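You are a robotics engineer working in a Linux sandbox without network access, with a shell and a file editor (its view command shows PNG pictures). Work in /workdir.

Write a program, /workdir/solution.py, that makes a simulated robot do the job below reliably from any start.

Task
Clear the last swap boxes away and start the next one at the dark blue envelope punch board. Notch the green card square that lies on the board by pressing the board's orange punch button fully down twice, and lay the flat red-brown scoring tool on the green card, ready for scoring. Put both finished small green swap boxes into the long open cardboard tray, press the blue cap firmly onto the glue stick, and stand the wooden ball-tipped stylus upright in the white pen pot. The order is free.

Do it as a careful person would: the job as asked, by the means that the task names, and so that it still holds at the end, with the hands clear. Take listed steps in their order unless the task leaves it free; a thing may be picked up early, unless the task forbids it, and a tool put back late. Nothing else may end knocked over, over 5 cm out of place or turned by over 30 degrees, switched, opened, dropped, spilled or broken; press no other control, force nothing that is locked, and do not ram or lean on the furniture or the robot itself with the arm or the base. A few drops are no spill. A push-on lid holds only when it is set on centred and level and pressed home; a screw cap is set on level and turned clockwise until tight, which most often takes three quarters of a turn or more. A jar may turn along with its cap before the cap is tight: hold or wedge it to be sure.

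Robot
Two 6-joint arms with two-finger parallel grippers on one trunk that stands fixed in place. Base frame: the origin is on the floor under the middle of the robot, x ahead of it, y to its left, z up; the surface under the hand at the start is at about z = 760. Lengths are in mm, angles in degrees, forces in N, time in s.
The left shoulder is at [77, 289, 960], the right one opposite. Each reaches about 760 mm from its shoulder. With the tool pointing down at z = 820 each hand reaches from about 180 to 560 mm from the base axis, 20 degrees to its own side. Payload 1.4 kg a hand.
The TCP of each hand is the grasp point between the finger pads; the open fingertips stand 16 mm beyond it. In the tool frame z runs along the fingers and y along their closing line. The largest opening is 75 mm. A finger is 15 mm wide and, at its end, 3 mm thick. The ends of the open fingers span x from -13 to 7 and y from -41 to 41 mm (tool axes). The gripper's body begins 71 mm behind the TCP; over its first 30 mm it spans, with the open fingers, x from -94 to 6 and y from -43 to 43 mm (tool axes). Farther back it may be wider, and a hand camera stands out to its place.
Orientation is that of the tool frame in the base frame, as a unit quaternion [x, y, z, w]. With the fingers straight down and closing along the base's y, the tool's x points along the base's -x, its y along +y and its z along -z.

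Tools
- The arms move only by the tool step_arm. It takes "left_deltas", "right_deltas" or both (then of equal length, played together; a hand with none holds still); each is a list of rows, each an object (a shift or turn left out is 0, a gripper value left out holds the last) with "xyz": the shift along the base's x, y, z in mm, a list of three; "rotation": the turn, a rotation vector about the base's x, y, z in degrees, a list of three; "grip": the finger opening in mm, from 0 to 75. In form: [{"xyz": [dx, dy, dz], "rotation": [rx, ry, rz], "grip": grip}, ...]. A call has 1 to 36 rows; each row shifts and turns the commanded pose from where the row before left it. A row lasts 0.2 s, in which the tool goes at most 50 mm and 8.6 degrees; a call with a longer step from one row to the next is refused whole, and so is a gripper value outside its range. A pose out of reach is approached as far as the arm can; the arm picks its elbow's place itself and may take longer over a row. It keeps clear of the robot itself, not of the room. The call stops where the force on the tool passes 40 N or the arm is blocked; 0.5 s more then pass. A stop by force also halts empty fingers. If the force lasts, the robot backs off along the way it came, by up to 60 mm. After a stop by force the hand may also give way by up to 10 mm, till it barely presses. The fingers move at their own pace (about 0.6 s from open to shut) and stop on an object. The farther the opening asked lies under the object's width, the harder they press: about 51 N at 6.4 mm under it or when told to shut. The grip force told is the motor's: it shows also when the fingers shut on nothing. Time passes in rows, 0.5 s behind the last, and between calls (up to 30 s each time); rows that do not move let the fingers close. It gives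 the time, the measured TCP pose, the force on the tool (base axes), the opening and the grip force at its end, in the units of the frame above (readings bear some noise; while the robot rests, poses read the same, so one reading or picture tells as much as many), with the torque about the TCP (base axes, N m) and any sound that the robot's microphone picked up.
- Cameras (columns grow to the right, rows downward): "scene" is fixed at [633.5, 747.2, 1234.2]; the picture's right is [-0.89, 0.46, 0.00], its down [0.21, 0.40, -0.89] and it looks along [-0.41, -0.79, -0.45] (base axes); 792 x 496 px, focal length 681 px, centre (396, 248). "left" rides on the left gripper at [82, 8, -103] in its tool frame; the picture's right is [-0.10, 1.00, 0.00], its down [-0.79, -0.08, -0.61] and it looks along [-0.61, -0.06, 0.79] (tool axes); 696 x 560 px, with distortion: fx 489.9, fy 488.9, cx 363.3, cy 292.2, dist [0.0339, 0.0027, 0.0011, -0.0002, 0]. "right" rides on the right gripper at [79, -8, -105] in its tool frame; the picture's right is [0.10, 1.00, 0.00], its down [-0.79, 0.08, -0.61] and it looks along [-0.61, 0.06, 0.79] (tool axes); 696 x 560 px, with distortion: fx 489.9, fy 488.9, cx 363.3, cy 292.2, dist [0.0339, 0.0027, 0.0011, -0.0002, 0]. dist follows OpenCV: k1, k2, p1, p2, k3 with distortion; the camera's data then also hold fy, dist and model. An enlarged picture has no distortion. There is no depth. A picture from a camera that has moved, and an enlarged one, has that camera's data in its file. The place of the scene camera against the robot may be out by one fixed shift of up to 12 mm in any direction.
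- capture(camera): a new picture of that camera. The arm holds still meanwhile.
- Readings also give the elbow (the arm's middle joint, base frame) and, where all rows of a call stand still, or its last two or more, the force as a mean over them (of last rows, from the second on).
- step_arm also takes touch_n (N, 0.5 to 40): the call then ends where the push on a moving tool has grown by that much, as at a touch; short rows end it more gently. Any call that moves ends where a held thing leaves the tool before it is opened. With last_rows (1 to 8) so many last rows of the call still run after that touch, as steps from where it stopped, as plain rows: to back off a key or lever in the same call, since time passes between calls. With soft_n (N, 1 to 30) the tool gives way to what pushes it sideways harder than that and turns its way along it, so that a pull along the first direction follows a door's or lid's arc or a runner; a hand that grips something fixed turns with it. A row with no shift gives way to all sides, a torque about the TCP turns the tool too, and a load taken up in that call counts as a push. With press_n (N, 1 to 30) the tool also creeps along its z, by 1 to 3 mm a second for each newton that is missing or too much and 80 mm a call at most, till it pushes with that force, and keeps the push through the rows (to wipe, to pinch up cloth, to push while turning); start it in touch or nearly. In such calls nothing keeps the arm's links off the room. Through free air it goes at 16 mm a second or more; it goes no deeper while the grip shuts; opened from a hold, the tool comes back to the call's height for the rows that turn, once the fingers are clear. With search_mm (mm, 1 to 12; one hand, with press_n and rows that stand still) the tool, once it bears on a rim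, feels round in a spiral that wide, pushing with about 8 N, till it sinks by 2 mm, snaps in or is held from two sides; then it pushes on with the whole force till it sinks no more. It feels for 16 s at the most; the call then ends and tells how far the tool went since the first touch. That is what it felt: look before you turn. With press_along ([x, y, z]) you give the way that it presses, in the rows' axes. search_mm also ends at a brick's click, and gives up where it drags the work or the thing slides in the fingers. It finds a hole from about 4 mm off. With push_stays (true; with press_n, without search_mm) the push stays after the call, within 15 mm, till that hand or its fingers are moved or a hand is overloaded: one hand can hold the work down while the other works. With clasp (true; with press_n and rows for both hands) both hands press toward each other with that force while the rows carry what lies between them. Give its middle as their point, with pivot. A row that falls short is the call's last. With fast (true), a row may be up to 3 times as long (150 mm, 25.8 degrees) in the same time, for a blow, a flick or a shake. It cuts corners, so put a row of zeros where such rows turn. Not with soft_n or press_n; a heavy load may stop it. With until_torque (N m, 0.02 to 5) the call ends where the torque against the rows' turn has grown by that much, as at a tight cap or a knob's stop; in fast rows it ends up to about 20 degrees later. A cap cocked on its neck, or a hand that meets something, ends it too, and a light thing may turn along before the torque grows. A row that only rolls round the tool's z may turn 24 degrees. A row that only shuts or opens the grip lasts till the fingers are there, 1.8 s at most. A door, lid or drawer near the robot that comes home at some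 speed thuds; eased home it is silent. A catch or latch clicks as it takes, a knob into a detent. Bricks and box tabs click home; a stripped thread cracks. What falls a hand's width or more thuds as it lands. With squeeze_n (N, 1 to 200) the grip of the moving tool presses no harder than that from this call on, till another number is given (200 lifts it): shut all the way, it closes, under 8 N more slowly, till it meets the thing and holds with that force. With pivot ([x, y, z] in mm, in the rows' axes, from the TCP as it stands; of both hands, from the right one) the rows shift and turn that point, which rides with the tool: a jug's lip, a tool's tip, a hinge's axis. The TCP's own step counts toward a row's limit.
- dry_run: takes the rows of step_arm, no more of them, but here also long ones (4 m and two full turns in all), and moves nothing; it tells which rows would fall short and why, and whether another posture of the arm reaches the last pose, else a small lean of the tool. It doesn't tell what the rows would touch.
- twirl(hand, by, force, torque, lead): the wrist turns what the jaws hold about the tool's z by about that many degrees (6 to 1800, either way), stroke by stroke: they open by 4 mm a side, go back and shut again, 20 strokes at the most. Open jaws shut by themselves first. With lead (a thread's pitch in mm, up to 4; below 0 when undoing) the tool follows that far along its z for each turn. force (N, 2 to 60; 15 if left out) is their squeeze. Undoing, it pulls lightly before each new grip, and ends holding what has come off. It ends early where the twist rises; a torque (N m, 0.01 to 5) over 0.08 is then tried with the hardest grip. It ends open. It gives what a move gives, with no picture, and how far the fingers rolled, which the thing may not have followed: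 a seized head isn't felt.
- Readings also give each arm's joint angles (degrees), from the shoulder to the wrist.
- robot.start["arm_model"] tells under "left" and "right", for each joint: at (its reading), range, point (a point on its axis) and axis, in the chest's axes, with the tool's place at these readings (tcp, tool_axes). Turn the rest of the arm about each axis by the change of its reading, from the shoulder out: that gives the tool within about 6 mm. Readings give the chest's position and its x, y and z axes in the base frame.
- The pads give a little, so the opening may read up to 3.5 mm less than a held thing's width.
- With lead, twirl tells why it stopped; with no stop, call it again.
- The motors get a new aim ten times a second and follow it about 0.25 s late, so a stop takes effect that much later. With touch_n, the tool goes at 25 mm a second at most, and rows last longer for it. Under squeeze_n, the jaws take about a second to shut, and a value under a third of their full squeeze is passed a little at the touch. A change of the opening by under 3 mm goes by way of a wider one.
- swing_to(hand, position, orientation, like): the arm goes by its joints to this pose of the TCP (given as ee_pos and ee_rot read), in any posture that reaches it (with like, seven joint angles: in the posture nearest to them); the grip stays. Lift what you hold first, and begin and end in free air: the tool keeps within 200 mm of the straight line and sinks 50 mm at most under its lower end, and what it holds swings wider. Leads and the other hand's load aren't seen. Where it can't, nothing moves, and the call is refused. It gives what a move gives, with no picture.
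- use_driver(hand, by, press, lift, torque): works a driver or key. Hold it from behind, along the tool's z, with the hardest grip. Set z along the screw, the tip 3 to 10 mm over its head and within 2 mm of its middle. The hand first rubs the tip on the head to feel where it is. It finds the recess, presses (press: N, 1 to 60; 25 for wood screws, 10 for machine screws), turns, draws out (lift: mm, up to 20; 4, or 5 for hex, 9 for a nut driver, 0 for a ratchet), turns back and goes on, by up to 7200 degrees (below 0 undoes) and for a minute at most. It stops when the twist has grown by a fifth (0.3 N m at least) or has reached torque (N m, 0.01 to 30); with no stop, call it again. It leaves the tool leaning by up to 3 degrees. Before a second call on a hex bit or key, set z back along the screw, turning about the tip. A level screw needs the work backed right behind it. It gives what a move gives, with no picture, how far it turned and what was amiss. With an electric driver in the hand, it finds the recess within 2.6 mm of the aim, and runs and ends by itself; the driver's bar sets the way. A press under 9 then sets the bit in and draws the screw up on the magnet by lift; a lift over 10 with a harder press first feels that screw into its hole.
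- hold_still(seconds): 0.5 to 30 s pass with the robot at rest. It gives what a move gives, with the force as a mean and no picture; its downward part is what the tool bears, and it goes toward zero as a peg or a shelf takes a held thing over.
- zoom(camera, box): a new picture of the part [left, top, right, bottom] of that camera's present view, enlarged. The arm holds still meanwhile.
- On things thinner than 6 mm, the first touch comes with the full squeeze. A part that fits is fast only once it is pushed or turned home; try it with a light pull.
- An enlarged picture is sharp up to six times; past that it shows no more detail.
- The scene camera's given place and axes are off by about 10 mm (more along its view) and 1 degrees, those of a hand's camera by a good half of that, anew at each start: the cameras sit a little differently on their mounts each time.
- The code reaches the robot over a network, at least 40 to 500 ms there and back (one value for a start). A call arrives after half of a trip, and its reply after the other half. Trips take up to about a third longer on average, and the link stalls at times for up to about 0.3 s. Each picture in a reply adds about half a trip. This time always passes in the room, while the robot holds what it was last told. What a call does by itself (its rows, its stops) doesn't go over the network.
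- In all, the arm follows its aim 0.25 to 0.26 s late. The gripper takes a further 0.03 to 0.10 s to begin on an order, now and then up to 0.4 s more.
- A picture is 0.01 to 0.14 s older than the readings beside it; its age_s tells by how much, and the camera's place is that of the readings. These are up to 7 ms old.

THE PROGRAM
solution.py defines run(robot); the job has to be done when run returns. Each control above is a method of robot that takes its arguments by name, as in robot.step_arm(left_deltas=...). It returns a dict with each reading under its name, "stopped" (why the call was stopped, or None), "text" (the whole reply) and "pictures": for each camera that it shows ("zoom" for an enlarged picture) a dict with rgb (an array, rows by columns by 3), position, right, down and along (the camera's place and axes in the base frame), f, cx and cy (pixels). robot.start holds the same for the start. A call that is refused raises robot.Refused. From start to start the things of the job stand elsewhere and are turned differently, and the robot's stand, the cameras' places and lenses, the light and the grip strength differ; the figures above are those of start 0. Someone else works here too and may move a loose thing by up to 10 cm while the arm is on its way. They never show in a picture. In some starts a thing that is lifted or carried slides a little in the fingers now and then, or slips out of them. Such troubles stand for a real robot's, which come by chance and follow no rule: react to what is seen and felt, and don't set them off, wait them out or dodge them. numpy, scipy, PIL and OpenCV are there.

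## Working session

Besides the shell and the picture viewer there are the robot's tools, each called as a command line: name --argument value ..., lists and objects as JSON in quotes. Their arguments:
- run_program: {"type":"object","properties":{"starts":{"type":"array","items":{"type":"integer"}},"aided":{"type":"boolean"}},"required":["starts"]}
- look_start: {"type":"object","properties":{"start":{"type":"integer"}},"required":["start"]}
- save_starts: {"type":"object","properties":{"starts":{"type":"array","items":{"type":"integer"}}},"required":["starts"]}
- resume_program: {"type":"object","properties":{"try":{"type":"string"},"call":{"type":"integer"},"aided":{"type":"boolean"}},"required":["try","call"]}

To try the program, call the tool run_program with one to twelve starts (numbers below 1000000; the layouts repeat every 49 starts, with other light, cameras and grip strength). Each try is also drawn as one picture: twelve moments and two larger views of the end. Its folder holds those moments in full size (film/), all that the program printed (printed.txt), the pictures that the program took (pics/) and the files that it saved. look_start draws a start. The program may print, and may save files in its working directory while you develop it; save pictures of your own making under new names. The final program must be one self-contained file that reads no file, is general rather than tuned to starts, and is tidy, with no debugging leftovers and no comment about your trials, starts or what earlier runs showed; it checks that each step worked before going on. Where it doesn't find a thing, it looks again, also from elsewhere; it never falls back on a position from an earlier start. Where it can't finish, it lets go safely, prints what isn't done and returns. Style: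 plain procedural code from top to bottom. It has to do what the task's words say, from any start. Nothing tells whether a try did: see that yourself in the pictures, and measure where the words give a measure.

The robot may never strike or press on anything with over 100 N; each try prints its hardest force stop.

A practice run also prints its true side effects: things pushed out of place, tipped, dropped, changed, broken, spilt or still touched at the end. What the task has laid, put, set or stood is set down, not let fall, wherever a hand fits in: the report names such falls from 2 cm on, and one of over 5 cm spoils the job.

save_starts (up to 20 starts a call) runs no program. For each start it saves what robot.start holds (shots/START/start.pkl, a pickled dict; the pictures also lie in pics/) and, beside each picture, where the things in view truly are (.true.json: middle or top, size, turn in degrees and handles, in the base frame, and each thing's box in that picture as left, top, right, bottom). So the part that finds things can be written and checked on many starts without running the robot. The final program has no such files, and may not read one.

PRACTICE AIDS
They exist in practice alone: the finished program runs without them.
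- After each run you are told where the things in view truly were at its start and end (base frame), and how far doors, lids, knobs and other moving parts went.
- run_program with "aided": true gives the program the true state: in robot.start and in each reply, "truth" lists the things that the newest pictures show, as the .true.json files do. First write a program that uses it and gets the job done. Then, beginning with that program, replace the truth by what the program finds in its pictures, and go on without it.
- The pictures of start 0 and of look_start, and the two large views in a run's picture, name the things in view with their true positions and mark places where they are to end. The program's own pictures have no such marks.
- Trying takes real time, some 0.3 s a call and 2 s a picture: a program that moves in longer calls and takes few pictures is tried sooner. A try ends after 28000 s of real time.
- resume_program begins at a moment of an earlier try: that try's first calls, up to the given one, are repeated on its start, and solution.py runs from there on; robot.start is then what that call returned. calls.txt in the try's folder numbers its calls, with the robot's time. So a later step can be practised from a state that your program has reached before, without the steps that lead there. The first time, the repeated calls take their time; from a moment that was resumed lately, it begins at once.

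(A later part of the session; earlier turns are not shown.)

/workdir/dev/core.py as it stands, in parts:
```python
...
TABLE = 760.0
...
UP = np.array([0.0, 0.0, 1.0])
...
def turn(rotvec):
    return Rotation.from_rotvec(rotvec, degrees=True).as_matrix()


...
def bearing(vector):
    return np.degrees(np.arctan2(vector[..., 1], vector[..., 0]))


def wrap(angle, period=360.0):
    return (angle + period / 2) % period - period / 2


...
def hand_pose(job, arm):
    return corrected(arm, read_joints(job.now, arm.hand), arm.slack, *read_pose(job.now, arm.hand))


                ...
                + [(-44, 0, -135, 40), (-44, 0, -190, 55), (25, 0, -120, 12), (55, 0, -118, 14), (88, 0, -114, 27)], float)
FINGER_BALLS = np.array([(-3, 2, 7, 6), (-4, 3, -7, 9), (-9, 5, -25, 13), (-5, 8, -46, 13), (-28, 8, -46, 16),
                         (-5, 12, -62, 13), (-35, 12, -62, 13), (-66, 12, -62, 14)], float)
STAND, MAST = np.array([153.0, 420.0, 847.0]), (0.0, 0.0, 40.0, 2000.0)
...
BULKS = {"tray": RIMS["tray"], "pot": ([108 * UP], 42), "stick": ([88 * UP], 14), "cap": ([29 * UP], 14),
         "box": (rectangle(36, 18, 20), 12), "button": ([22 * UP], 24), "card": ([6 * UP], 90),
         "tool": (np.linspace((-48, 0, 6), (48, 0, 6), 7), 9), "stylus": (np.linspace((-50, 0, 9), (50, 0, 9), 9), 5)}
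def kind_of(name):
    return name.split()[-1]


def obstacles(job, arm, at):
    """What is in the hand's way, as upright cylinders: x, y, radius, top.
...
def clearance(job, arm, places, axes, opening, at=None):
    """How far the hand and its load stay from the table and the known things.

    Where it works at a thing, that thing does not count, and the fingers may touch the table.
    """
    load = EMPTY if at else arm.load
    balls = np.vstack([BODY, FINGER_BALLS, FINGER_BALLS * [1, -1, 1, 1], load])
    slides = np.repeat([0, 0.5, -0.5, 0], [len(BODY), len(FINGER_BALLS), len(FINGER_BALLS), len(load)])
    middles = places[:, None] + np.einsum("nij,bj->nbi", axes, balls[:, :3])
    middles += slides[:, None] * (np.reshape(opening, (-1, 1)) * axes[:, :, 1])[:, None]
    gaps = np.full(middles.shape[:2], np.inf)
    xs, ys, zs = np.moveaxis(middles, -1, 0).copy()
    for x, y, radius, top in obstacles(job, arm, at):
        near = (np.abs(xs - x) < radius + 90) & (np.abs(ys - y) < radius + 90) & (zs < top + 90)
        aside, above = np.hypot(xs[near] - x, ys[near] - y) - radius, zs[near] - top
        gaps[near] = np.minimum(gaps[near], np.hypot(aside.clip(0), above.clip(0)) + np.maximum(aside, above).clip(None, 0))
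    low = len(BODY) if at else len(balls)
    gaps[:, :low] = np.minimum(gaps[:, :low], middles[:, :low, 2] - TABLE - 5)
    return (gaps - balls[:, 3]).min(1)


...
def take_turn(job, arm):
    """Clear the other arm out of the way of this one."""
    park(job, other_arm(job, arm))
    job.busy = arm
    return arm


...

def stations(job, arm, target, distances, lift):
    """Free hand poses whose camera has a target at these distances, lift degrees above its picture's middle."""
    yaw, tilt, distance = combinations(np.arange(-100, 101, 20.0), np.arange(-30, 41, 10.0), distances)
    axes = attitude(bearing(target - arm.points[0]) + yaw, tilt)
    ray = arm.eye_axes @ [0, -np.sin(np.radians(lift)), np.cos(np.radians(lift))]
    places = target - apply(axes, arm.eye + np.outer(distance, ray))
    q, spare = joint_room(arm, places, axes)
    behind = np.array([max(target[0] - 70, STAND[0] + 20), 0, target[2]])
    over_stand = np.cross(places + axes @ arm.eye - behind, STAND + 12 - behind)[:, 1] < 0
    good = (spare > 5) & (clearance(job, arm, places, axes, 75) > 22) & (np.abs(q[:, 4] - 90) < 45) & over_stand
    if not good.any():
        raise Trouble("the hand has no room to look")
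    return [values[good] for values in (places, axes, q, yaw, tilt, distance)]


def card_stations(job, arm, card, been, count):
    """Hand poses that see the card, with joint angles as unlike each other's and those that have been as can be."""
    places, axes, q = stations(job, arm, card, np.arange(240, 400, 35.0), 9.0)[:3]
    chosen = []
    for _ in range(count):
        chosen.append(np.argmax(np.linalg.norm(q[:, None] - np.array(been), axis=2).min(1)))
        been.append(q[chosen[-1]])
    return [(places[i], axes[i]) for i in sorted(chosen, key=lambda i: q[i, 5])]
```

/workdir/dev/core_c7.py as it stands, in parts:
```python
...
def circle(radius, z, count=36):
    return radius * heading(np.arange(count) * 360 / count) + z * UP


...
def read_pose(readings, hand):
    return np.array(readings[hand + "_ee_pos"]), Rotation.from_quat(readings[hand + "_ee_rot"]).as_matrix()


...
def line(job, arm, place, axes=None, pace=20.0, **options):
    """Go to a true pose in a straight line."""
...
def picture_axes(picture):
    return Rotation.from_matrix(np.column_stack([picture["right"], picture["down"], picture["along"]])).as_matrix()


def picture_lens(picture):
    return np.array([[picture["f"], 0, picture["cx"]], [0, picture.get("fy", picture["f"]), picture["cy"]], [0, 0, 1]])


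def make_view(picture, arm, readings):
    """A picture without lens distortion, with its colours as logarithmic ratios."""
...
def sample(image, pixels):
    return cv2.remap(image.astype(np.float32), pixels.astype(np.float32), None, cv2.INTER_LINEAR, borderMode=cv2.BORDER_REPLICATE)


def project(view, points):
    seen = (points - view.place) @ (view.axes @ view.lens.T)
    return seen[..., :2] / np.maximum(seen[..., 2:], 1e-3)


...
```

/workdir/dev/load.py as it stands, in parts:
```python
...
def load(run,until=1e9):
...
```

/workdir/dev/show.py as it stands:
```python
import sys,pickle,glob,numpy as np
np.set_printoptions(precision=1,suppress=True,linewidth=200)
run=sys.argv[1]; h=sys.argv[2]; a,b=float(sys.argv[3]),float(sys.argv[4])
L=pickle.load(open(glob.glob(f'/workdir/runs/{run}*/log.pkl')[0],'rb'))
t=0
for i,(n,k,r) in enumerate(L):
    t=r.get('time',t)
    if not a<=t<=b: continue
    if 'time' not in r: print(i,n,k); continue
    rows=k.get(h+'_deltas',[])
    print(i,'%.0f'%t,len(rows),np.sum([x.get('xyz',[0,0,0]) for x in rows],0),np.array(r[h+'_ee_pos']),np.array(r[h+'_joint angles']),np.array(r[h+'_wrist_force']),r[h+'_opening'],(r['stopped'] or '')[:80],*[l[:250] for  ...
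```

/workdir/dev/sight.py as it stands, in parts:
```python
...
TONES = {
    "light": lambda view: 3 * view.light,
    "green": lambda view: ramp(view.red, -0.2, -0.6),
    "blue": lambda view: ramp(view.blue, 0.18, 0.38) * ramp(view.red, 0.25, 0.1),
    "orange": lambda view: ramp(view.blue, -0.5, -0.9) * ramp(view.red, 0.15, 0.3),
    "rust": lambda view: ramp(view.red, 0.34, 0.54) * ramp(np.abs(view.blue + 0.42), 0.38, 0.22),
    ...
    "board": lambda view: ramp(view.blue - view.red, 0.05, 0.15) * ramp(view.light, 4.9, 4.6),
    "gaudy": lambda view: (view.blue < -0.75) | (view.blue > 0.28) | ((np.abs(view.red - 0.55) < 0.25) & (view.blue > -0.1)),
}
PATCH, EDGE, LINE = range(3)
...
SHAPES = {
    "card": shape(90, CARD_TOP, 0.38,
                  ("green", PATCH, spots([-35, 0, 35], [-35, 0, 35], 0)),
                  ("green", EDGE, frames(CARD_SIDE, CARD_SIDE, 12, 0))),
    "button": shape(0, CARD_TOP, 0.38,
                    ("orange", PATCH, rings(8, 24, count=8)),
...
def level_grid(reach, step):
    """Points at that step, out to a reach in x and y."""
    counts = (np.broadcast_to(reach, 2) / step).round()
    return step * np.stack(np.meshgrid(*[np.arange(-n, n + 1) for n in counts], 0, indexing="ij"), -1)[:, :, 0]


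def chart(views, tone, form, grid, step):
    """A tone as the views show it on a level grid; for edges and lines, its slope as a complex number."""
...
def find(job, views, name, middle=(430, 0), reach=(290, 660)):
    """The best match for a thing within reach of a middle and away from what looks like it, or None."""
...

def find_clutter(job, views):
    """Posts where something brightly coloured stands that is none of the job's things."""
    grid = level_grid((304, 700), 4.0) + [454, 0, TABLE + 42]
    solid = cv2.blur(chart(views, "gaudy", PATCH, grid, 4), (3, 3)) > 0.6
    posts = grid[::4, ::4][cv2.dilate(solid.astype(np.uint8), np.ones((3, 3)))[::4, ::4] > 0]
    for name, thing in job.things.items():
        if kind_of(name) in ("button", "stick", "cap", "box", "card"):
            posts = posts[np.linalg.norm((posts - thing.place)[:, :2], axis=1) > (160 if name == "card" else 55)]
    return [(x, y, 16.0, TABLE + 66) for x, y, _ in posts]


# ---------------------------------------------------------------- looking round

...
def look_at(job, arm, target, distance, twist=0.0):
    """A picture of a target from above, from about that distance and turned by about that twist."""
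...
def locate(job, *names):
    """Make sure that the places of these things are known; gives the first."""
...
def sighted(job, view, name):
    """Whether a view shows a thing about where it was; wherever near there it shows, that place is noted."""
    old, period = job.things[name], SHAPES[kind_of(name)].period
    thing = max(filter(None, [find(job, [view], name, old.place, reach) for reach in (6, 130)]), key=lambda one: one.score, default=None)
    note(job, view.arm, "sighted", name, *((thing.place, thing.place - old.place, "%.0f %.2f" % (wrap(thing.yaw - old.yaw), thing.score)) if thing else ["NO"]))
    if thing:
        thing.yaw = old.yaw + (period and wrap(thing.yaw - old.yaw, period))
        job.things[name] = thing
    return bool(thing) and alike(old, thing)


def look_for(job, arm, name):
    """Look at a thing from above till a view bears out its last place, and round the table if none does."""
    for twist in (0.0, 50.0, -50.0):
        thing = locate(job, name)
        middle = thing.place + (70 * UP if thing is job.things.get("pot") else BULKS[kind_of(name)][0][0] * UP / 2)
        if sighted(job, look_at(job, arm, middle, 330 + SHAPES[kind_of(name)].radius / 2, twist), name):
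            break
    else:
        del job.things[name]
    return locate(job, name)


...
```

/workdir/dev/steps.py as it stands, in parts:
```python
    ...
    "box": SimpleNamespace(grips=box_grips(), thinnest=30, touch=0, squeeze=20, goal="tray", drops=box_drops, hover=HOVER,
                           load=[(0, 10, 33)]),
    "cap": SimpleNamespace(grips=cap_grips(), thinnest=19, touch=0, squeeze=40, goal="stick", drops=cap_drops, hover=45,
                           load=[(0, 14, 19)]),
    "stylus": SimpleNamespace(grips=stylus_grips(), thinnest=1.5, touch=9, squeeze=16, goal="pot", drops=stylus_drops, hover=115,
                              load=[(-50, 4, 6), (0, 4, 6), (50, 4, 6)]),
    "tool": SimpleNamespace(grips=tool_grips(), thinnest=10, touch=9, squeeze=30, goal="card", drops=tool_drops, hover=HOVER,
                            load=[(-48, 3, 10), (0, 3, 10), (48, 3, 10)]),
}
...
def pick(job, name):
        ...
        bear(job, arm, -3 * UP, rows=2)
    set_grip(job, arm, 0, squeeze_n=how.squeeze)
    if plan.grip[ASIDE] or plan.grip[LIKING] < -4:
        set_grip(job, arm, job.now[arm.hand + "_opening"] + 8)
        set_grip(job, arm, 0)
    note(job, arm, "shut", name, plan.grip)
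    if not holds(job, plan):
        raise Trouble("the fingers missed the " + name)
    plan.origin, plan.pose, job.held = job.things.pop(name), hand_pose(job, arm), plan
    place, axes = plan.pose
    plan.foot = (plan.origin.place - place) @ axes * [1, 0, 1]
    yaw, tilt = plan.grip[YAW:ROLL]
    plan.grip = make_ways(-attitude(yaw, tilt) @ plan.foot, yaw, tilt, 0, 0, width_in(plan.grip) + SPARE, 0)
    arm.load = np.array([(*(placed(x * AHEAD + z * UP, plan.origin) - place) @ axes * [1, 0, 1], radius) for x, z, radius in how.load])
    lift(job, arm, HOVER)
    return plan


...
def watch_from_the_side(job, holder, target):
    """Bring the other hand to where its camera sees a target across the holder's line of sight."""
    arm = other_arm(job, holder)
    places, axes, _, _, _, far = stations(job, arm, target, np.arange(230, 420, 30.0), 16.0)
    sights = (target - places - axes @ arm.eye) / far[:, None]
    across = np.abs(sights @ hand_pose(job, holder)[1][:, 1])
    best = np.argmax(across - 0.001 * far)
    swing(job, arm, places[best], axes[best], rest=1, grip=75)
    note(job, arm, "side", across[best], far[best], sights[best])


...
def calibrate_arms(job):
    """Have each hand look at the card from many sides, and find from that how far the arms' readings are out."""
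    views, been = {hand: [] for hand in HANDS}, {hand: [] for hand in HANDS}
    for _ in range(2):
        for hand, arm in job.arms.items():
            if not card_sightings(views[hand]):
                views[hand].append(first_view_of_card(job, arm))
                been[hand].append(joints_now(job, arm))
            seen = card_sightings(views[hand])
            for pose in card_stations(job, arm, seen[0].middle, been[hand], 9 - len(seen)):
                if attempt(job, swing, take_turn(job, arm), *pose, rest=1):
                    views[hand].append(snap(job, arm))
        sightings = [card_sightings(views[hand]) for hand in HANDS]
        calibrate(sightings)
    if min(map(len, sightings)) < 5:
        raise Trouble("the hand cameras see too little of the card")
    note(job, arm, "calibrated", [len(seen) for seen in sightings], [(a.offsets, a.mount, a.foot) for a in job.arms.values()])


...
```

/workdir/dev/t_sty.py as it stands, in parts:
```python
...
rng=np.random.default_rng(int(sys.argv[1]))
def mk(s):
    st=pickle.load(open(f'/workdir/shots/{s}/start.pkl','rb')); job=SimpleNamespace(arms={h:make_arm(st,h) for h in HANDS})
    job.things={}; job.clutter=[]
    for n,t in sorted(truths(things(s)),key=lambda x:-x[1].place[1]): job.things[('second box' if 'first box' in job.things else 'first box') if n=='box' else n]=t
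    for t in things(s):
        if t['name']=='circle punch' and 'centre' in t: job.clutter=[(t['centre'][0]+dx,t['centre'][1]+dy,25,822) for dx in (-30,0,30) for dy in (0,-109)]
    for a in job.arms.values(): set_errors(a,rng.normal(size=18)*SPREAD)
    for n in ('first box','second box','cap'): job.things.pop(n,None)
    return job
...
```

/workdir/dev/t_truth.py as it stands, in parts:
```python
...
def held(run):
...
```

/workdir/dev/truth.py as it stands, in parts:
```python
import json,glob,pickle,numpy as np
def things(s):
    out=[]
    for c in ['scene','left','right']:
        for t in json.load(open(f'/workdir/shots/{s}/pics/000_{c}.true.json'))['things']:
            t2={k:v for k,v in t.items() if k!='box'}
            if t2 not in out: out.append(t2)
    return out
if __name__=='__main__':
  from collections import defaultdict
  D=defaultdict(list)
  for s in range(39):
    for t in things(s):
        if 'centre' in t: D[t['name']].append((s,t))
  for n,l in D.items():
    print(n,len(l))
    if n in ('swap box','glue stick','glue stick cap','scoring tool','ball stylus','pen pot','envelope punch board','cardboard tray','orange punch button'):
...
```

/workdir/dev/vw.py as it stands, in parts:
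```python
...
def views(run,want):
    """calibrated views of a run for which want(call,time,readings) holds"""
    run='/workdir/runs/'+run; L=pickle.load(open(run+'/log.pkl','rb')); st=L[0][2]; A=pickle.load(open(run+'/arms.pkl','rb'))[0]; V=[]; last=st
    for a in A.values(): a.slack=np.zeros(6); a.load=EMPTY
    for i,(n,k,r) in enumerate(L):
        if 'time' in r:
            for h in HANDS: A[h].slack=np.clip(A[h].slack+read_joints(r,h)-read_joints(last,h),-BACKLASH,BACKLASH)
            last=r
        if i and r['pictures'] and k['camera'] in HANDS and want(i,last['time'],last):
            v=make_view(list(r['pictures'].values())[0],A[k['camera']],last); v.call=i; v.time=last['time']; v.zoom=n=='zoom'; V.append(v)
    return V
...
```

```bash
cd /workdir; ulimit -v 3000000; python3 - <<'E'
s=open('dev/sight.py').read()
s=s.replace('''    "gaudy": lambda view: (view.blue < -0.75) | (view.blue > 0.28) | ((np.abs(view.red - 0.55) < 0.25) & (view.blue > -0.1)),
''','''    "gaudy": lambda view: ((view.blue < np.where(view.light > 5.3, -0.4, -0.75)) | (view.blue > 0.28)
                           | (view.red > 0.25) & (view.blue > -0.1)),
''')
a=s.index('def find_clutter'); b=s.index('# ---------------------------------------------------------------- looking round')
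s=s[:a]+'''def find_clutter(job, views):
    """Posts where something brightly coloured stands that is none of the job's things."""
    grid = level_grid((304, 700), 4.0) + [454, 0, TABLE + 20]
    solid = cv2.blur(chart(views, "gaudy", PATCH, grid, 4), (4, 4)) > 0.5
    for name, thing in job.things.items():
        if name != "pot":
            solid &= np.linalg.norm((grid - thing.place)[..., :2], axis=-1) > {"card": 160, "tray": 130}.get(name, 60)
    posts = grid[::4, ::4][cv2.dilate(solid.astype(np.uint8), np.ones((7, 7)))[::4, ::4] > 0]
    return [(x, y, 16.0, TABLE + 80) for x, y, _ in posts]


'''+s[b:]
open('dev/sight.py','w').write(s)
E
cat > dev/t_clut.py <<'E'
from vw import *
from truth import things
import glob
TONES.update({c:(lambda v,k=k:v.rgb[...,k]) for k,c in enumerate('RGB')})
ims=[]
for f in sorted(glob.glob('/workdir/dev/sv/*.pkl')):
    V,T=pickle.load(open(f,'rb')); s=int(f.split('start')[1][:-4])%49
    for v in V:
        logs=np.log(cv2.GaussianBlur(v.rgb.astype(np.float32),(0,0),0.8)+4); v.light,v.red,v.blue=logs[...,1],logs[...,0]-logs[...,1],logs[...,2]-logs[...,1]
    job=SimpleNamespace(things=T); C=np.array(find_clutter(job,V)); c=T['card'].place
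    tc=[t['centre'] for t in things(s) if t['name']=='card square' and 'centre' in t and t['centre'][2]>766][0]
    P=np.array([(x,y) for x in range(-52,20,8) for y in(-22,0,22)])+[tc[0]+218.5,tc[1]-325]
    d=np.linalg.norm(P[:,None]-C[:,:2],axis=2).min(1)
    g=level_grid((300,600),3.0)+[450,0,TABLE+20]
    im=np.ascontiguousarray(np.dstack([chart(V,k,PATCH,g,1) for k in 'RGB']).clip(0,255).astype(np.uint8))
    for x,y,r,top in C: cv2.circle(im,(int((y+600)/3),int((x-150)/3)),1,(0,255,255),-1)
    ims.append(im); print(f[-15:-4],len(C),'gap %.0f'%(d.max()-16),end=' | ')
ims+=[0*ims[0]]
cv2.imwrite('/workdir/view/a.png',np.vstack([np.hstack(ims[i:i+3]) for i in range(0,15,3)])[...,::-1])
E
cd dev; timeout 300 python3 t_clut.py
```

```text
/033_start1 227 gap 1 | /033_start2 223 gap 28 | 033_start31 264 gap -2 | 033_start38 269 gap -7 | /036_start3 246 gap 1 | /036_start5 214 gap 3 | 036_start51 235 gap 9 | 036_start80 241 gap -2 | 043_start12 257 gap 4 | 043_start26 223 gap -1 | 043_start27 202 gap 7 | 043_start28 230 gap 1 | 043_start35 226 gap 3 | 043_start54 194 gap -1 | 
```

View /workdir/view/a.png

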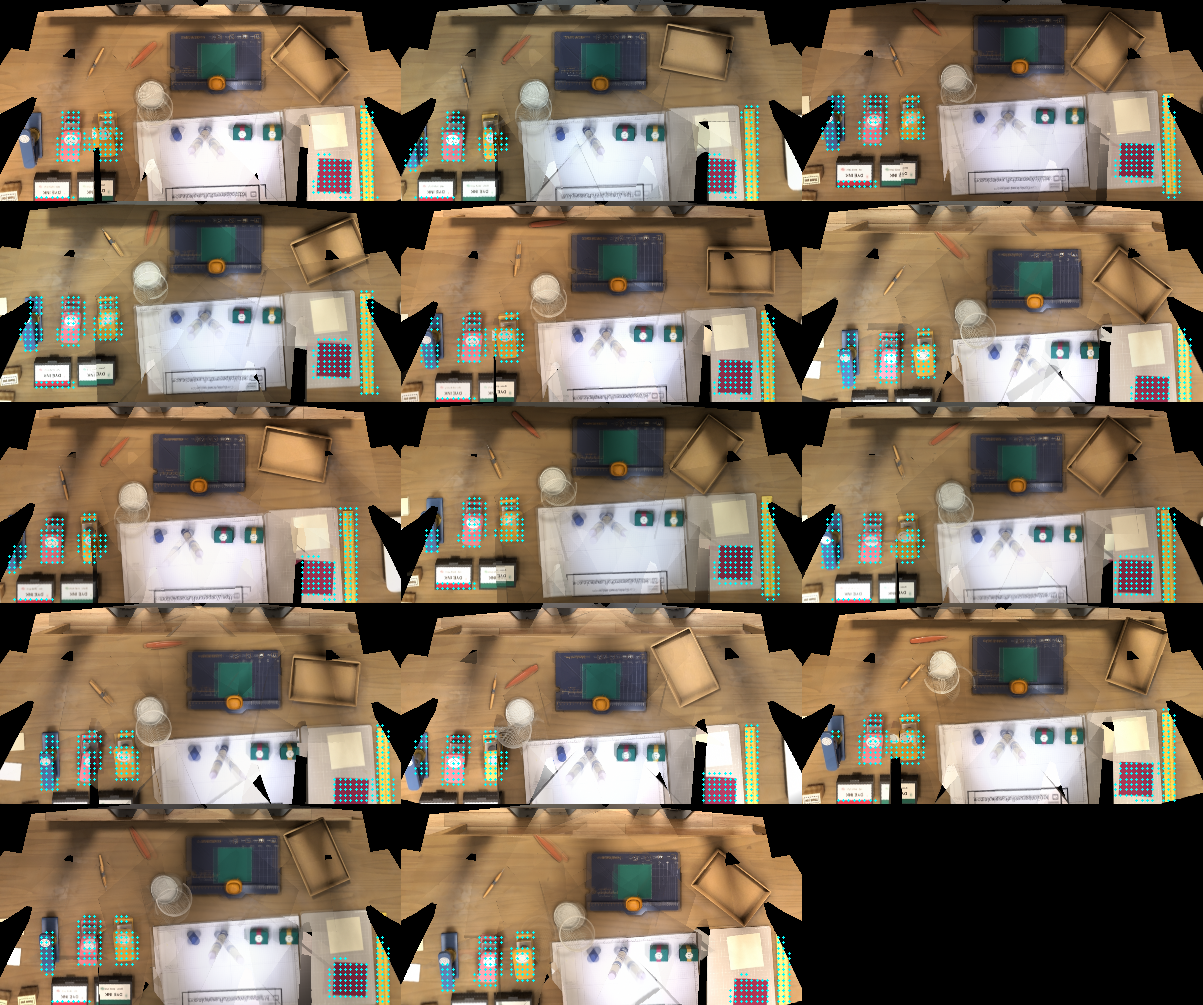

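```bash
cd /workdir; ulimit -v 3000000; python3 - <<'E'
s=open('dev/sight.py').read()
s=s.replace('(4, 4)) > 0.5','(4, 4)) > 0.4').replace('np.ones((7, 7)))[::4, ::4]','np.ones((9, 9)))[::4, ::4]')
s=s.replace('''    take_turn(job, arm)
    places, axes, _, yaw, tilt, far = stations(job, arm, target, distance + np.arange(-90, 31, 30), 19.0 if arm.load.size else 16.0)
''','''    take_turn(job, arm)
    gaze = job.held.gaze if arm.load.size else GAZE
    places, axes, _, yaw, tilt, far = stations(job, arm, target, distance + np.arange(-90, 31, 30), gaze)
''')
s=s.replace('''    thing = max(filter(None, [find(job, [view], name, old.place, reach) for reach in (6, 130)]), key=lambda one: one.score, default=None)
''','''    close, wide = (find(job, [view], name, old.place, reach) for reach in (6, 130))
    thing = wide if wide and not (close and close.score > 0.85 * wide.score) else close
''')
s=s.replace('''        thing = locate(job, name)
        middle = thing.place + (70 * UP if thing is job.things.get("pot") else BULKS[kind_of(name)][0][0] * UP / 2)
        if sighted(job, look_at(job, arm, middle, 330 + SHAPES[kind_of(name)].radius / 2, twist), name):
''','''        thing = locate(job, name)
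        middle = thing.place + (70 * UP if thing is job.things.get("pot") else BULKS[kind_of(name)][0][0] * UP / 2)
        if name == "tray":
            twist = wrap(twist / 2 + thing.yaw + 90 - bearing(thing.place - arm.points[0]), 180)
        if sighted(job, look_at(job, arm, middle, 320 + SHAPES[kind_of(name)].radius, twist), name):
''')
open('dev/sight.py','w').write(s)
s=open('dev/core.py').read()
s=s.replace('''def stations(job, arm, target, distances, lift):
    """Free hand poses whose camera has a target at these distances, lift degrees above its picture's middle."""
''','''GAZE = (0.0, 16.0)


def stations(job, arm, target, distances, gaze=GAZE):
    """Free hand poses whose camera has a target at these distances, so many degrees beside and above its picture's middle."""
''')
s=s.replace('''    ray = arm.eye_axes @ [0, -np.sin(np.radians(lift)), np.cos(np.radians(lift))]
''','''    ray = arm.eye_axes @ turn([gaze[1], gaze[0], 0])[:, 2]
''')
s=s.replace("np.arange(240, 400, 35.0), 9.0)","np.arange(240, 400, 35.0), (0.0, 9.0))")
s=s.replace('''    for x, y, radius, top in obstacles(job, arm, at):
        near =''','''    posts = obstacles(job, arm, at)
    beyond = np.maximum(middles.min((0, 1))[:2] - posts[:, :2], posts[:, :2] - middles.max((0, 1))[:2]).max(1)
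    for x, y, radius, top in posts[beyond < posts[:, 2] + 60]:
        near =''')
open('dev/core.py','w').write(s)
s=open('dev/steps.py').read()
s=s.replace("np.arange(230, 420, 30.0), 16.0)","np.arange(230, 420, 30.0))")
s=s.replace("load=[(0, 10, 33)])","load=[(0, 10, 33)], gaze=(0.0, 21.0))").replace("load=[(0, 14, 19)])","load=[(0, 14, 19)], gaze=(0.0, 19.0))")
s=s.replace("(50, 4, 6)])","(50, 4, 6)], gaze=(15.0, 16.0))").replace("(48, 3, 10)])","(48, 3, 10)], gaze=(17.0, 15.0))")
s=s.replace('''    plan.origin, plan.pose, job.held = job.things.pop(name), hand_pose(job, arm), plan
''','''    plan.origin, plan.pose, plan.gaze, job.held = job.things.pop(name), hand_pose(job, arm), how.gaze, plan
''')
open('dev/steps.py','w').write(s)
E
python3 -c "
import sys; sys.path.insert(0,'dev')
from core import *
print(turn([16,0,0])[:,2], turn([15,17,0])[:,2])"; cd dev; timeout 300 python3 t_clut.py; echo; cat t_move.py
```

```text
[ 0.         -0.27563736  0.9612617 ] [ 0.28902365 -0.25502087  0.92272947]
/033_start1 311 gap -6 | /033_start2 291 gap 28 | 033_start31 359 gap -7 | 033_start38 362 gap -7 | /036_start3 340 gap -6 | /036_start5 291 gap -1 | 036_start51 319 gap 1 | 036_start80 334 gap -7 | 043_start12 352 gap -6 | 043_start26 288 gap -8 | 043_start27 263 gap -1 | 043_start28 324 gap -6 | 043_start35 313 gap -7 | 043_start54 259 gap -8 | 
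"""planner under mover: t_move.py seed n kinds"""
import os,sys,pickle,time,copy,glob; sys.path.insert(0,'/workdir/dev')
from steps import *
np.set_printoptions(precision=0,suppress=True,linewidth=200)
seed,n=int(sys.argv[1]),int(sys.argv[2]); rng=np.random.default_rng(seed)
from truth import things
from aided import truths
JOBS=[pickle.load(open(f,'rb')) for f in sorted(glob.glob('/workdir/ds/job_*.pk'))]
def free(job,name):
    t=job.things[name]; tops,r=BULKS[kind_of(name)]; P=placed(np.reshape(tops,(-1,3)),t)
    card=job.things['card'].place
    if (P[:,0]-r<card[0]-130).any(): return False
    if (np.abs(P[:,:2]-card[:2]-[6,0])<[93+r+5,134+r+5]).all(1).any(): return False
    if (np.abs(((P-job.things['tray'].place)@turn(job.things['tray'].yaw*UP))[:,:2])<[100+r+5,65+r+5]).all(1).any(): return False
    O=obstacles(job,job.arms['left'],name)
    O=O[O[:,3]>TABLE+15.5] if 0 else O
    d=np.linalg.norm(P[:,None,:2]-O[:,:2],axis=-1)-O[:,2]*(O[:,2]<80)-r
    return d.min()>float(os.environ.get('GAP',12))
for k in range(n):
  for name in sys.argv[3].split(','):
    i=rng.integers(len(JOBS)); job=copy.deepcopy(JOBS[i]); t=job.things[name]; p0=t.place.copy()
    if name=='tool': job.things['stylus']=job.things['pot']
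    for _ in range(100):
        t.place=p0+(rng.uniform(60,100)*heading(rng.uniform(0,360)) if not os.environ.get('STILL') else 0)
        if free(job,name) or os.environ.get('STILL'): break
    else: continue
    t0=time.time()
    try:
        P=best_plan(job,name); g=P.grip
        print(name[:3],'OK',i,t.place[:2],P.arm.hand[0],'RELAY'*(P.drops is board_drops),'y%d t%d r%d a%d sc%.0f'%(*g[YAW:OPENING],rate(job,P.arm,name,g,HOVER)),'%.0fs'%(time.time()-t0),flush=True)
    except Trouble as e: print(name[:3],'FAIL',i,t.place[:2],'%.0f'%t.yaw,'shoulder',min(np.linalg.norm((t.place-a.points[0])[:2]) for a in job.arms.values()).round(),'pot',(job.things['pot'].place-t.place)[:2],'stick',(job.things['stick'].place-t.place)[:2],flush=True)
```

```bash
cd /workdir/dev; ulimit -v 3000000; cat > t_c3.py <<'E'
from vw import *
TONES.update({c:(lambda v,k=k:v.rgb[...,k]) for k,c in enumerate('RGB')})
V,T=pickle.load(open('/workdir/dev/sv/033_start2.pkl','rb'))
for v in V:
    logs=np.log(cv2.GaussianBlur(v.rgb.astype(np.float32),(0,0),0.8)+4); v.light,v.red,v.blue=logs[...,1],logs[...,0]-logs[...,1],logs[...,2]-logs[...,1]
g=level_grid((100,70),1.0)+[550,-325,TABLE+20]; ims=[]
for W in [V]+[[v] for v in V if sample(v.free,project(v,g)).mean()>0.1]:
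    im=np.dstack([chart(W,k,PATCH,g,1) for k in 'RGB']).clip(0,255).astype(np.uint8)
    ims.append(np.vstack([im,np.dstack([(255*chart(W,'gaudy',PATCH,g,1)).astype(np.uint8)]*3)]))
cv2.imwrite('/workdir/view/a.png',np.hstack(ims)[...,::-1]); print(len(ims))
E
timeout 100 python3 t_c3.py
```

```text
6
```

View /workdir/view/a.png

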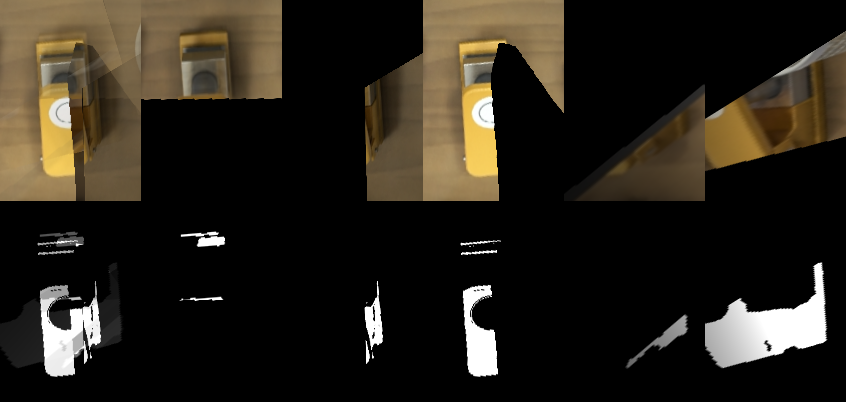

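```bash
cd /workdir; ulimit -v 3000000; python3 - <<'E'
s=open('dev/sight.py').read()
s=s.replace('''    grid = level_grid((304, 700), 4.0) + [454, 0, TABLE + 20]
    solid = cv2.blur(chart(views, "gaudy", PATCH, grid, 4), (4, 4)) > 0.4
''','''    grid = level_grid((264, 600), 4.0) + [414, 0, TABLE]
    solid = np.max([cv2.blur(chart(views, "gaudy", PATCH, grid + z * UP, 4), (4, 4)) for z in (20, 65)], 0) > 0.45
''').replace('np.ones((9, 9)))[::4, ::4]','np.ones((7, 7)))[::4, ::4]').replace('.get(name, 60)','.get(name, 70)')
open('dev/sight.py','w').write(s)
E
cd dev; sed -i 's/ims+=\[0\*ims\[0\]\]/ims=ims[1::3]+[ims[10]]/; s/range(0,15,3)/range(0,6,3)/' t_clut.py; timeout 300 python3 t_clut.py
```

```text
/033_start1 245 gap -7 | /033_start2 271 gap 2 | 033_start31 349 gap -9 | 033_start38 348 gap -9 | /036_start3 282 gap -7 | /036_start5 248 gap -6 | 036_start51 274 gap -5 | 036_start80 334 gap -9 | 043_start12 301 gap -7 | 043_start26 257 gap -6 | 043_start27 235 gap 0 | 043_start28 270 gap -7 | 043_start35 271 gap -6 | 043_start54 224 gap -6 | 
```

View /workdir/view/a.png

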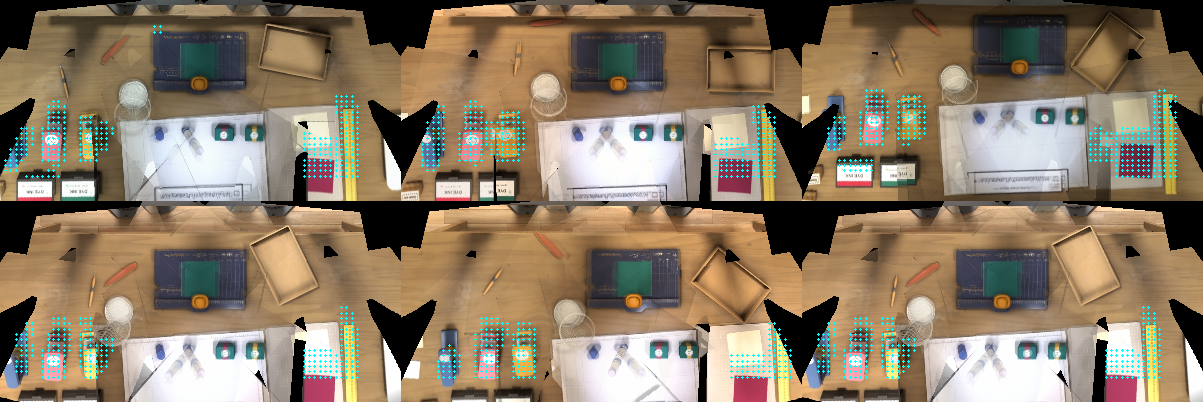

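```bash
cd /workdir; ulimit -v 3000000; python3 - <<'E'
s=open('dev/sight.py').read()
s=s.replace("| (view.red > 0.25) & (view.blue > -0.1)),","| (np.abs(view.red - 0.55) < 0.28) & (view.blue > -0.1)),").replace('{"card": 160, "tray": 130}','{"card": 220, "tray": 130}')
open('dev/sight.py','w').write(s)
s=open('dev/t_sty.py').read()
a=s.index("    for t in things(s):\n        if t['name']=='circle punch'"); b=s.index("    for a in job.arms.values()")
s=s[:a]+"    job.clutter=punches(job)\n"+s[b:]
s=s.replace("def mk(s):","def punches(job):\n    c=job.things['card'].place\n    return [(c[0]+218+dx,c[1]-325+dy+o,16,840) for dx in range(-72,60,16) for dy in (-36,-18,0,18,36) for o in (0,-109,-226)]\ndef mk(s):")
open('dev/t_sty.py','w').write(s)
s=open('dev/t_move.py').read()
s=s.replace("t=job.things[name]; p0=t.place.copy()","t=job.things[name]; p0=t.place.copy(); c=job.things['card'].place\n    job.clutter=[(c[0]+218+dx,c[1]-325+dy+o,16,840) for dx in range(-40,60,16) for dy in (-10,10) for o in (0,-109,-226)]")
s=s.replace("    t0=time.time()\n","    t0=time.time(); job.clutter=[(c[0]+218+dx,c[1]-325+dy+o,16,840) for dx in range(-72,60,16) for dy in (-36,-18,0,18,36) for o in (0,-109,-226)]\n")
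open('dev/t_move.py','w').write(s)
E
cd dev; timeout 100 python3 t_clut.py; echo; (timeout 450 python3 t_move.py 1 40 stylus > /tmp/mv.txt 2>&1 &) ; timeout 450 python3 t_sty.py 3 > /tmp/sty.txt 2>&1; grep -c RELAY /tmp/sty.txt; grep -E "FAIL|RELAY.*RELAY|^27| -[0-9]+ (>|dir)" /tmp/sty.txt | cut -c1-170; grep -c OK /tmp/mv.txt; grep -v OK /tmp/mv.txt
```

```text
/033_start1 244 gap -7 | /033_start2 259 gap 2 | 033_start31 327 gap -9 | 033_start38 327 gap -9 | /036_start3 282 gap -7 | /036_start5 248 gap -6 | 036_start51 272 gap -5 | 036_start80 312 gap -9 | 043_start12 301 gap -7 | 043_start26 257 gap -6 | 043_start27 235 gap 0 | 043_start28 266 gap -7 | 043_start35 271 gap -6 | 043_start54 224 gap -6 | 
25
6|pot [ 490. -145.] sty [ 475. -377.]  -94|r x 29 t-18 r  7 a  0  -1 >y  20 t 60 lik 0.0   1|2s
8|pot [ 351. -176.] sty [ 427. -299.]  144|r x  5 t 18 r 14 a  0  -4 dir-inf RELAY|l x-35 t-18 r  0 a  0   8 >y -55 t 63 lik-0.5   4|6s
9|pot [ 439. -183.] sty [ 474. -328.]   95|FAIL|3s
16|pot [ 490. -145.] sty [ 483. -306.]  120|r x 29 t-18 r  0 a 14  -3 >y  20 t 60 lik 0.0   1|1s
27|pot [ 483. -243.] sty [ 418. -322.]  171|r x  2 t  0 r  7 a  0   5 dir-inf RELAY|r x-34 t-12 r  0 a  0   9 >y   5 t 66 lik 0.0   1|8s
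33|pot [ 407. -152.] sty [ 435. -223.]   -7|r x-38 t 12 r 14 a  0 -10 dir-inf RELAY|l x-35 t-18 r  0 a  0   7 >y -55 t 63 lik-0.5   4|4s
34|pot [ 362. -179.] sty [ 444. -280.]   44|r x-35 t-18 r  0 a  0  -1 >y  20 t 60 lik 0.0   1|1s
36|pot [ 440. -195.] sty [ 444. -418.]  133|r x 33 t 18 r  7 a  0  -4 dir-inf RELAY|l x-35 t-18 r  0 a  0   8 >y -55 t 63 lik-0.5   4|6s
37
sty FAIL 3 [ 480.4 -299.2] 316 shoulder 420.0 pot [-138.4  121.2] stick [ 71.6 313.7]
sty FAIL 11 [ 512.4 -221.8] 353 shoulder 459.0 pot [-101.9   68.8] stick [ 41.1 235.8]
sty FAIL 14 [ 460.9 -412.3] 96 shoulder 416.0 pot [-20.4 229.3] stick [ 90.1 428.3]
```

```bash
cd /workdir/dev; ulimit -v 3000000; cat > t_c3.py <<'E'
from vw import *
from truth import things
TONES.update({c:(lambda v,k=k:v.rgb[...,k]) for k,c in enumerate('RGB')})
# side elevation of the punch from a scene picture
for s in (5,):
    st=pickle.load(open(f'/workdir/shots/{s}/start.pkl','rb')); v=make_view(st['pictures']['scene'],None,st)
    t=[t for t in things(s) if t['name']=='circle punch'][0]; c=np.array(t['centre']); print(v.place,c)
    xs,zs=np.meshgrid(np.arange(-90,90,0.33),np.arange(860,740,-0.33))
    ims=[]
    for dy in (-25,25):
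        P=np.dstack([c[0]+xs,c[1]+dy+0*xs,zs]); im=sample(v.rgb,project(v,P)).astype(np.uint8)
        for z in range(760,860,20): cv2.line(im,(0,int((860-z)/.33)),(545,int((860-z)/.33)),(0,255,255),1); cv2.putText(im,str(z),(0,int((860-z)/.33)),0,0.4,(255,255,0))
        for x in (-53,53): cv2.line(im,(int((x+90)/.33),0),(int((x+90)/.33),400),(0,255,255),1)
        ims.append(im)
    cv2.imwrite('/workdir/view/a.png',np.hstack(ims)[...,::-1])
E
timeout 100 python3 t_c3.py
```

```text
[ 354.7 -774.4 1182.4] [ 603. -225.  775.]
```

View /workdir/view/a.png

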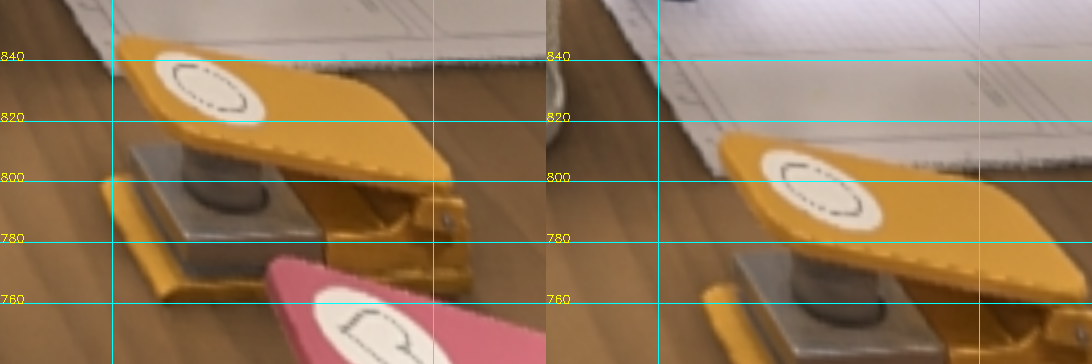

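```bash
cd /workdir; ls runs/043_start27/film; ulimit -v 3000000; timeout 100 python3 dev/show.py 043_start27 right 596 615 | cut -c1-150
```

```text
00_0s.png
01_27s.png
02_56s.png
03_98s.png
04_137s.png
05_180s.png
06_225s.png
07_282s.png
08_349s.png
09_460s.png
10_570s.png
11_691s.png
342 596 5 [-13.3   3.8 -31.6] [ 451.3 -334.6  801.8] [-6.6 58.2  0.  62.2 71.8 87.1  3.1] [ 5.6 -0.5 -0.6] 36.8 
343 597 2 [-0.1  2.  -4. ] [ 452.  -333.7  798.7] [-6.5 58.2  0.  62.8 70.9 87.1  3.1] [ 4.5 -0.8  0.5] 36.8 
344 598 2 [-0.7  1.  -4. ] [ 448.7 -332.9  793.4] [-6.4 58.2  0.  64.2 69.8 87.1  3.1] [ 5.1 -0.8 -2. ] 36.8 
345 599 2 [ 1.6  0.4 -4. ] [ 449.8 -332.1  792.8] [-6.3 58.2  0.  64.2 69.5 87.1  3.1] [-3.7 -0.3 -0.2] 36.8 
346 600 2 [ 0.8 -0.2 -4. ] [ 453.3 -332.2  791.8] [-6.3 58.3  0.  63.9 68.9 87.1  3.1] [-3.3  0.1  1.5] 36.8 
347 601 2 [-1.6 -0.2 -4. ] [ 453.4 -332.6  788.4] [-6.3 58.3  0.  64.6 67.9 87.1  3.1] [-0.3  0.2  1.4] 36.8 
348 602 2 [-1.7  0.1 -4. ] [ 452.8 -332.2  785.2] [-6.3 58.3  0.  65.4 67.1 87.1  3.1] [ 5.7 -1.3  1.8] 36.9 
349 603 2 [-1.3 -0.1 -4. ] [ 452.1 -332.2  782.8] [-6.3 58.3  0.  66.  66.4 87.1  3.1] [ 3.8 -0.8  1.9] 36.9 
350 604 2 [-0.8 -0.1 -4. ] [ 451.2 -332.5  779.8] [-6.3 58.3  0.  66.6 65.6 87.1  3.1] [ 4.1 -0.8  3. ] 36.9 
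351 605 2 [-0.2  0.1 -4. ] [ 451.1 -332.6  778.5] [-6.3 58.3  0.  66.9 65.3 87.1  3.1] [ 2.9 -1.   4. ] 36.9  heard: click
352 606 2 [ 5.  -3.7  1. ] [ 451.8 -333.6  778.5] [-6.4 58.3  0.  67.  65.1 87.2  3.1] [ 0.2 -0.1  2.5] 36.9 
353 609 2 [0 0 0] [ 454.4 -333.2  777.9] [-6.4 58.2  0.  66.9 64.6 87.   2.9] [-0.8 -0.1  3.4] 6.7 
354 610 2 [0 0 0] [ 454.8 -333.6  777.8] [-6.4 58.2  0.  66.9 64.5 87.   2.9] [0.2 0.  2.8] 14.4 
355 612 2 [0 0 0] [ 455.7 -333.   777.4] [-6.3 58.1  0.  67.1 64.1 87.   2.9] [ 5.9 -0.2  3.4] 5.9 
356 614 5 [ 5.5 -1.1 73. ] [ 456.7 -333.2  835.3] [-6.4 54.1  0.  61.2 74.2 86.9  2.9] [-0.6  0.4 -2.5] 6.5 
```

```bash
cd /workdir; python3 -c "
import cv2
im=cv2.imread('runs/043_start27/film/09_460s.png'); print(im.shape); cv2.imwrite('view/a.png',im)"
```

```text
(400, 640, 3)
```

View /workdir/view/a.png

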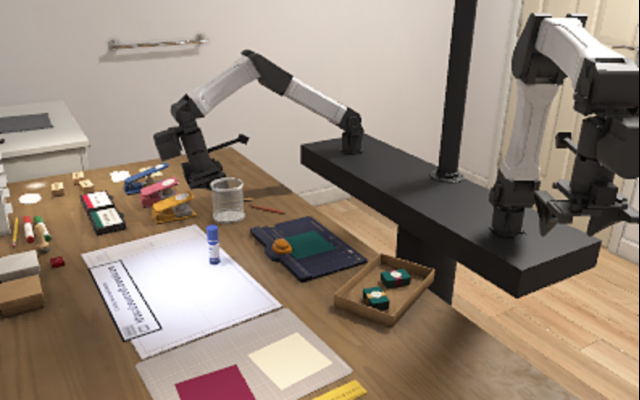

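```bash
cd /workdir/dev; ulimit -v 3000000; cat > t_c3.py <<'E'
from vw import *
import glob
best=[]
for s in range(39):
    st=pickle.load(open(f'/workdir/shots/{s}/start.pkl','rb')); p=st['pictures']['scene']; v=SimpleNamespace(lens=picture_lens(p),place=np.array(p['position']),axes=picture_axes(p),rgb=np.ascontiguousarray(p['rgb']))
    for h in HANDS:
        P,A=read_pose(st,h); d=(P-70*A[:,2]-v.place); n=np.linalg.norm(d); px=project(v,P-90*A[:,2])
        if 40<px[1]<450 and 60<px[0]<730: best.append((abs(d@A[:,1])/n-n/6000,s,h,v,P,A))
best.sort(key=lambda b:-b[0]); ims=[]
for sc,s,h,v,P,A in best[:3]:
    xs,zs=np.meshgrid(np.arange(-120,110,0.55),np.arange(-170,30,0.55)); dy=np.sign((v.place-P)@A[:,1])*40
    im=sample(v.rgb,project(v,P+np.dstack([xs,0*xs+dy,zs])@A.T)); im=(255*(im/255)**0.55).astype(np.uint8)
    f=lambda x,z:(int((x+120)/.55),int((z+170)/.55))
    for x,y,z,r in np.vstack([BODY,FINGER_BALLS]): cv2.circle(im,f(x,z),int(r/.55),(0,255,255),1)
    cv2.circle(im,f(-96,-49),3,(255,0,0),-1); cv2.circle(im,f(-94,-71),3,(255,255,0),-1); ims.append(im); print(s,h,sc)
cv2.imwrite('/workdir/view/a.png',np.hstack(ims)[...,::-1])
E
timeout 200 python3 t_c3.py
```

```text
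21 left 0.8745350144557033
26 right 0.8725952577640493
35 left 0.8713613830633061
```

View /workdir/view/a.png

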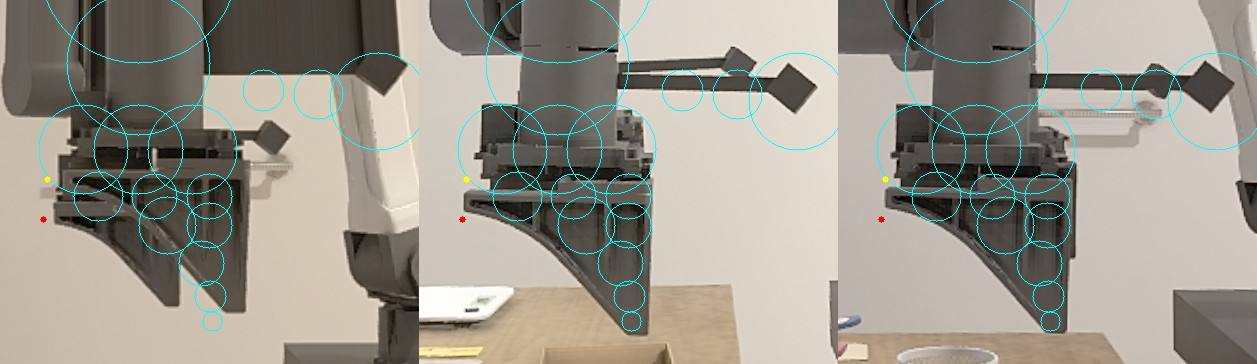

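```bash
cd /workdir; ulimit -v 3000000; python3 - <<'E'
s=open('dev/core.py').read()
s=s.replace('''FINGER_BALLS = np.array([(-3, 2, 7, 6), (-4, 3, -7, 9), (-9, 5, -25, 13), (-5, 8, -46, 13), (-28, 8, -46, 16),
                         (-5, 12, -62, 13), (-35, 12, -62, 13), (-66, 12, -62, 14)], float)''','''FINGER_BALLS = np.array([(-3, 2, 7, 6), (-4, 3, -7, 9), (-17, 3, -8, 7), (-9, 5, -25, 13), (-29, 5, -26, 10),
                         (-5, 8, -46, 13), (-28, 8, -46, 16), (-51, 8, -47, 11),
                         (-5, 12, -62, 13), (-35, 12, -62, 13), (-66, 12, -60, 14), (-88, 10, -60, 11)], float)''')
open('dev/core.py','w').write(s)
E
sed -i 's/TABLE + 80) for x, y, _ in posts/TABLE + 64) for x, y, _ in posts/' dev/sight.py; sed -i 's/16,840)/16,824)/g' dev/t_sty.py dev/t_move.py
cd dev; (timeout 500 python3 t_move.py 1 25 stylus,tool,cap,"first box" > /tmp/mv.txt 2>&1 &) ; timeout 500 python3 t_sty.py 3 > /tmp/sty.txt 2>&1; grep -c RELAY /tmp/sty.txt; grep -E "FAIL|RELAY.*RELAY|^27| -[0-9]+ (>|dir)" /tmp/sty.txt | cut -c1-170; sleep 20; grep -c OK /tmp/mv.txt; grep -v OK /tmp/mv.txt
```

```text
24
5|pot [490. -95.] sty [ 391. -316.]  144|r x-34 t-12 r 14 a  0  -4 >y  20 t 66 lik 0.0   1|1s
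8|pot [ 351. -176.] sty [ 427. -299.]  144|r x 31 t  6 r 14 a  0  -2 dir-inf RELAY|l x-35 t-18 r  0 a  0   6 >y -55 t 63 lik-0.5   4|9s
9|pot [ 439. -183.] sty [ 474. -328.]   95|FAIL|3s
16|pot [ 490. -145.] sty [ 483. -306.]  120|r x 29 t-18 r  0 a 14  -3 >y  20 t 60 lik 0.0   1|1s
27|pot [ 483. -243.] sty [ 418. -322.]  171|r x  2 t  0 r  7 a  0   4 dir-inf RELAY|r x-34 t-12 r  0 a  0   9 >y   5 t 66 lik 0.0   1|10s
33|pot [ 407. -152.] sty [ 435. -223.]   -7|r x-37 t  6 r 14 a  0  -8 dir-inf RELAY|l x-35 t-18 r  0 a  0   7 >y -55 t 63 lik-0.5   4|6s
34|pot [ 362. -179.] sty [ 444. -280.]   44|r x-35 t-18 r  0 a  0  -1 >y  20 t 60 lik 0.0   1|1s
36|pot [ 440. -195.] sty [ 444. -418.]  133|r x 33 t 18 r  7 a  0  -2 dir-inf RELAY|l x-35 t-18 r  0 a  0   8 >y -55 t 63 lik-0.5   4|6s
97
cap FAIL 7 [687.6 -35.7] 0 shoulder 681.0 pot [-196.1 -110.8] stick [-85.1  49.7]
sty FAIL 7 [ 519.1 -440.3] 266 shoulder 480.0 pot [-27.6 293.8] stick [ 83.4 454.3]
cap FAIL 13 [ 586.3 -118.1] 0 shoulder 557.0 pot [-95.3   2.1] stick [ 14.2 185.1]
```

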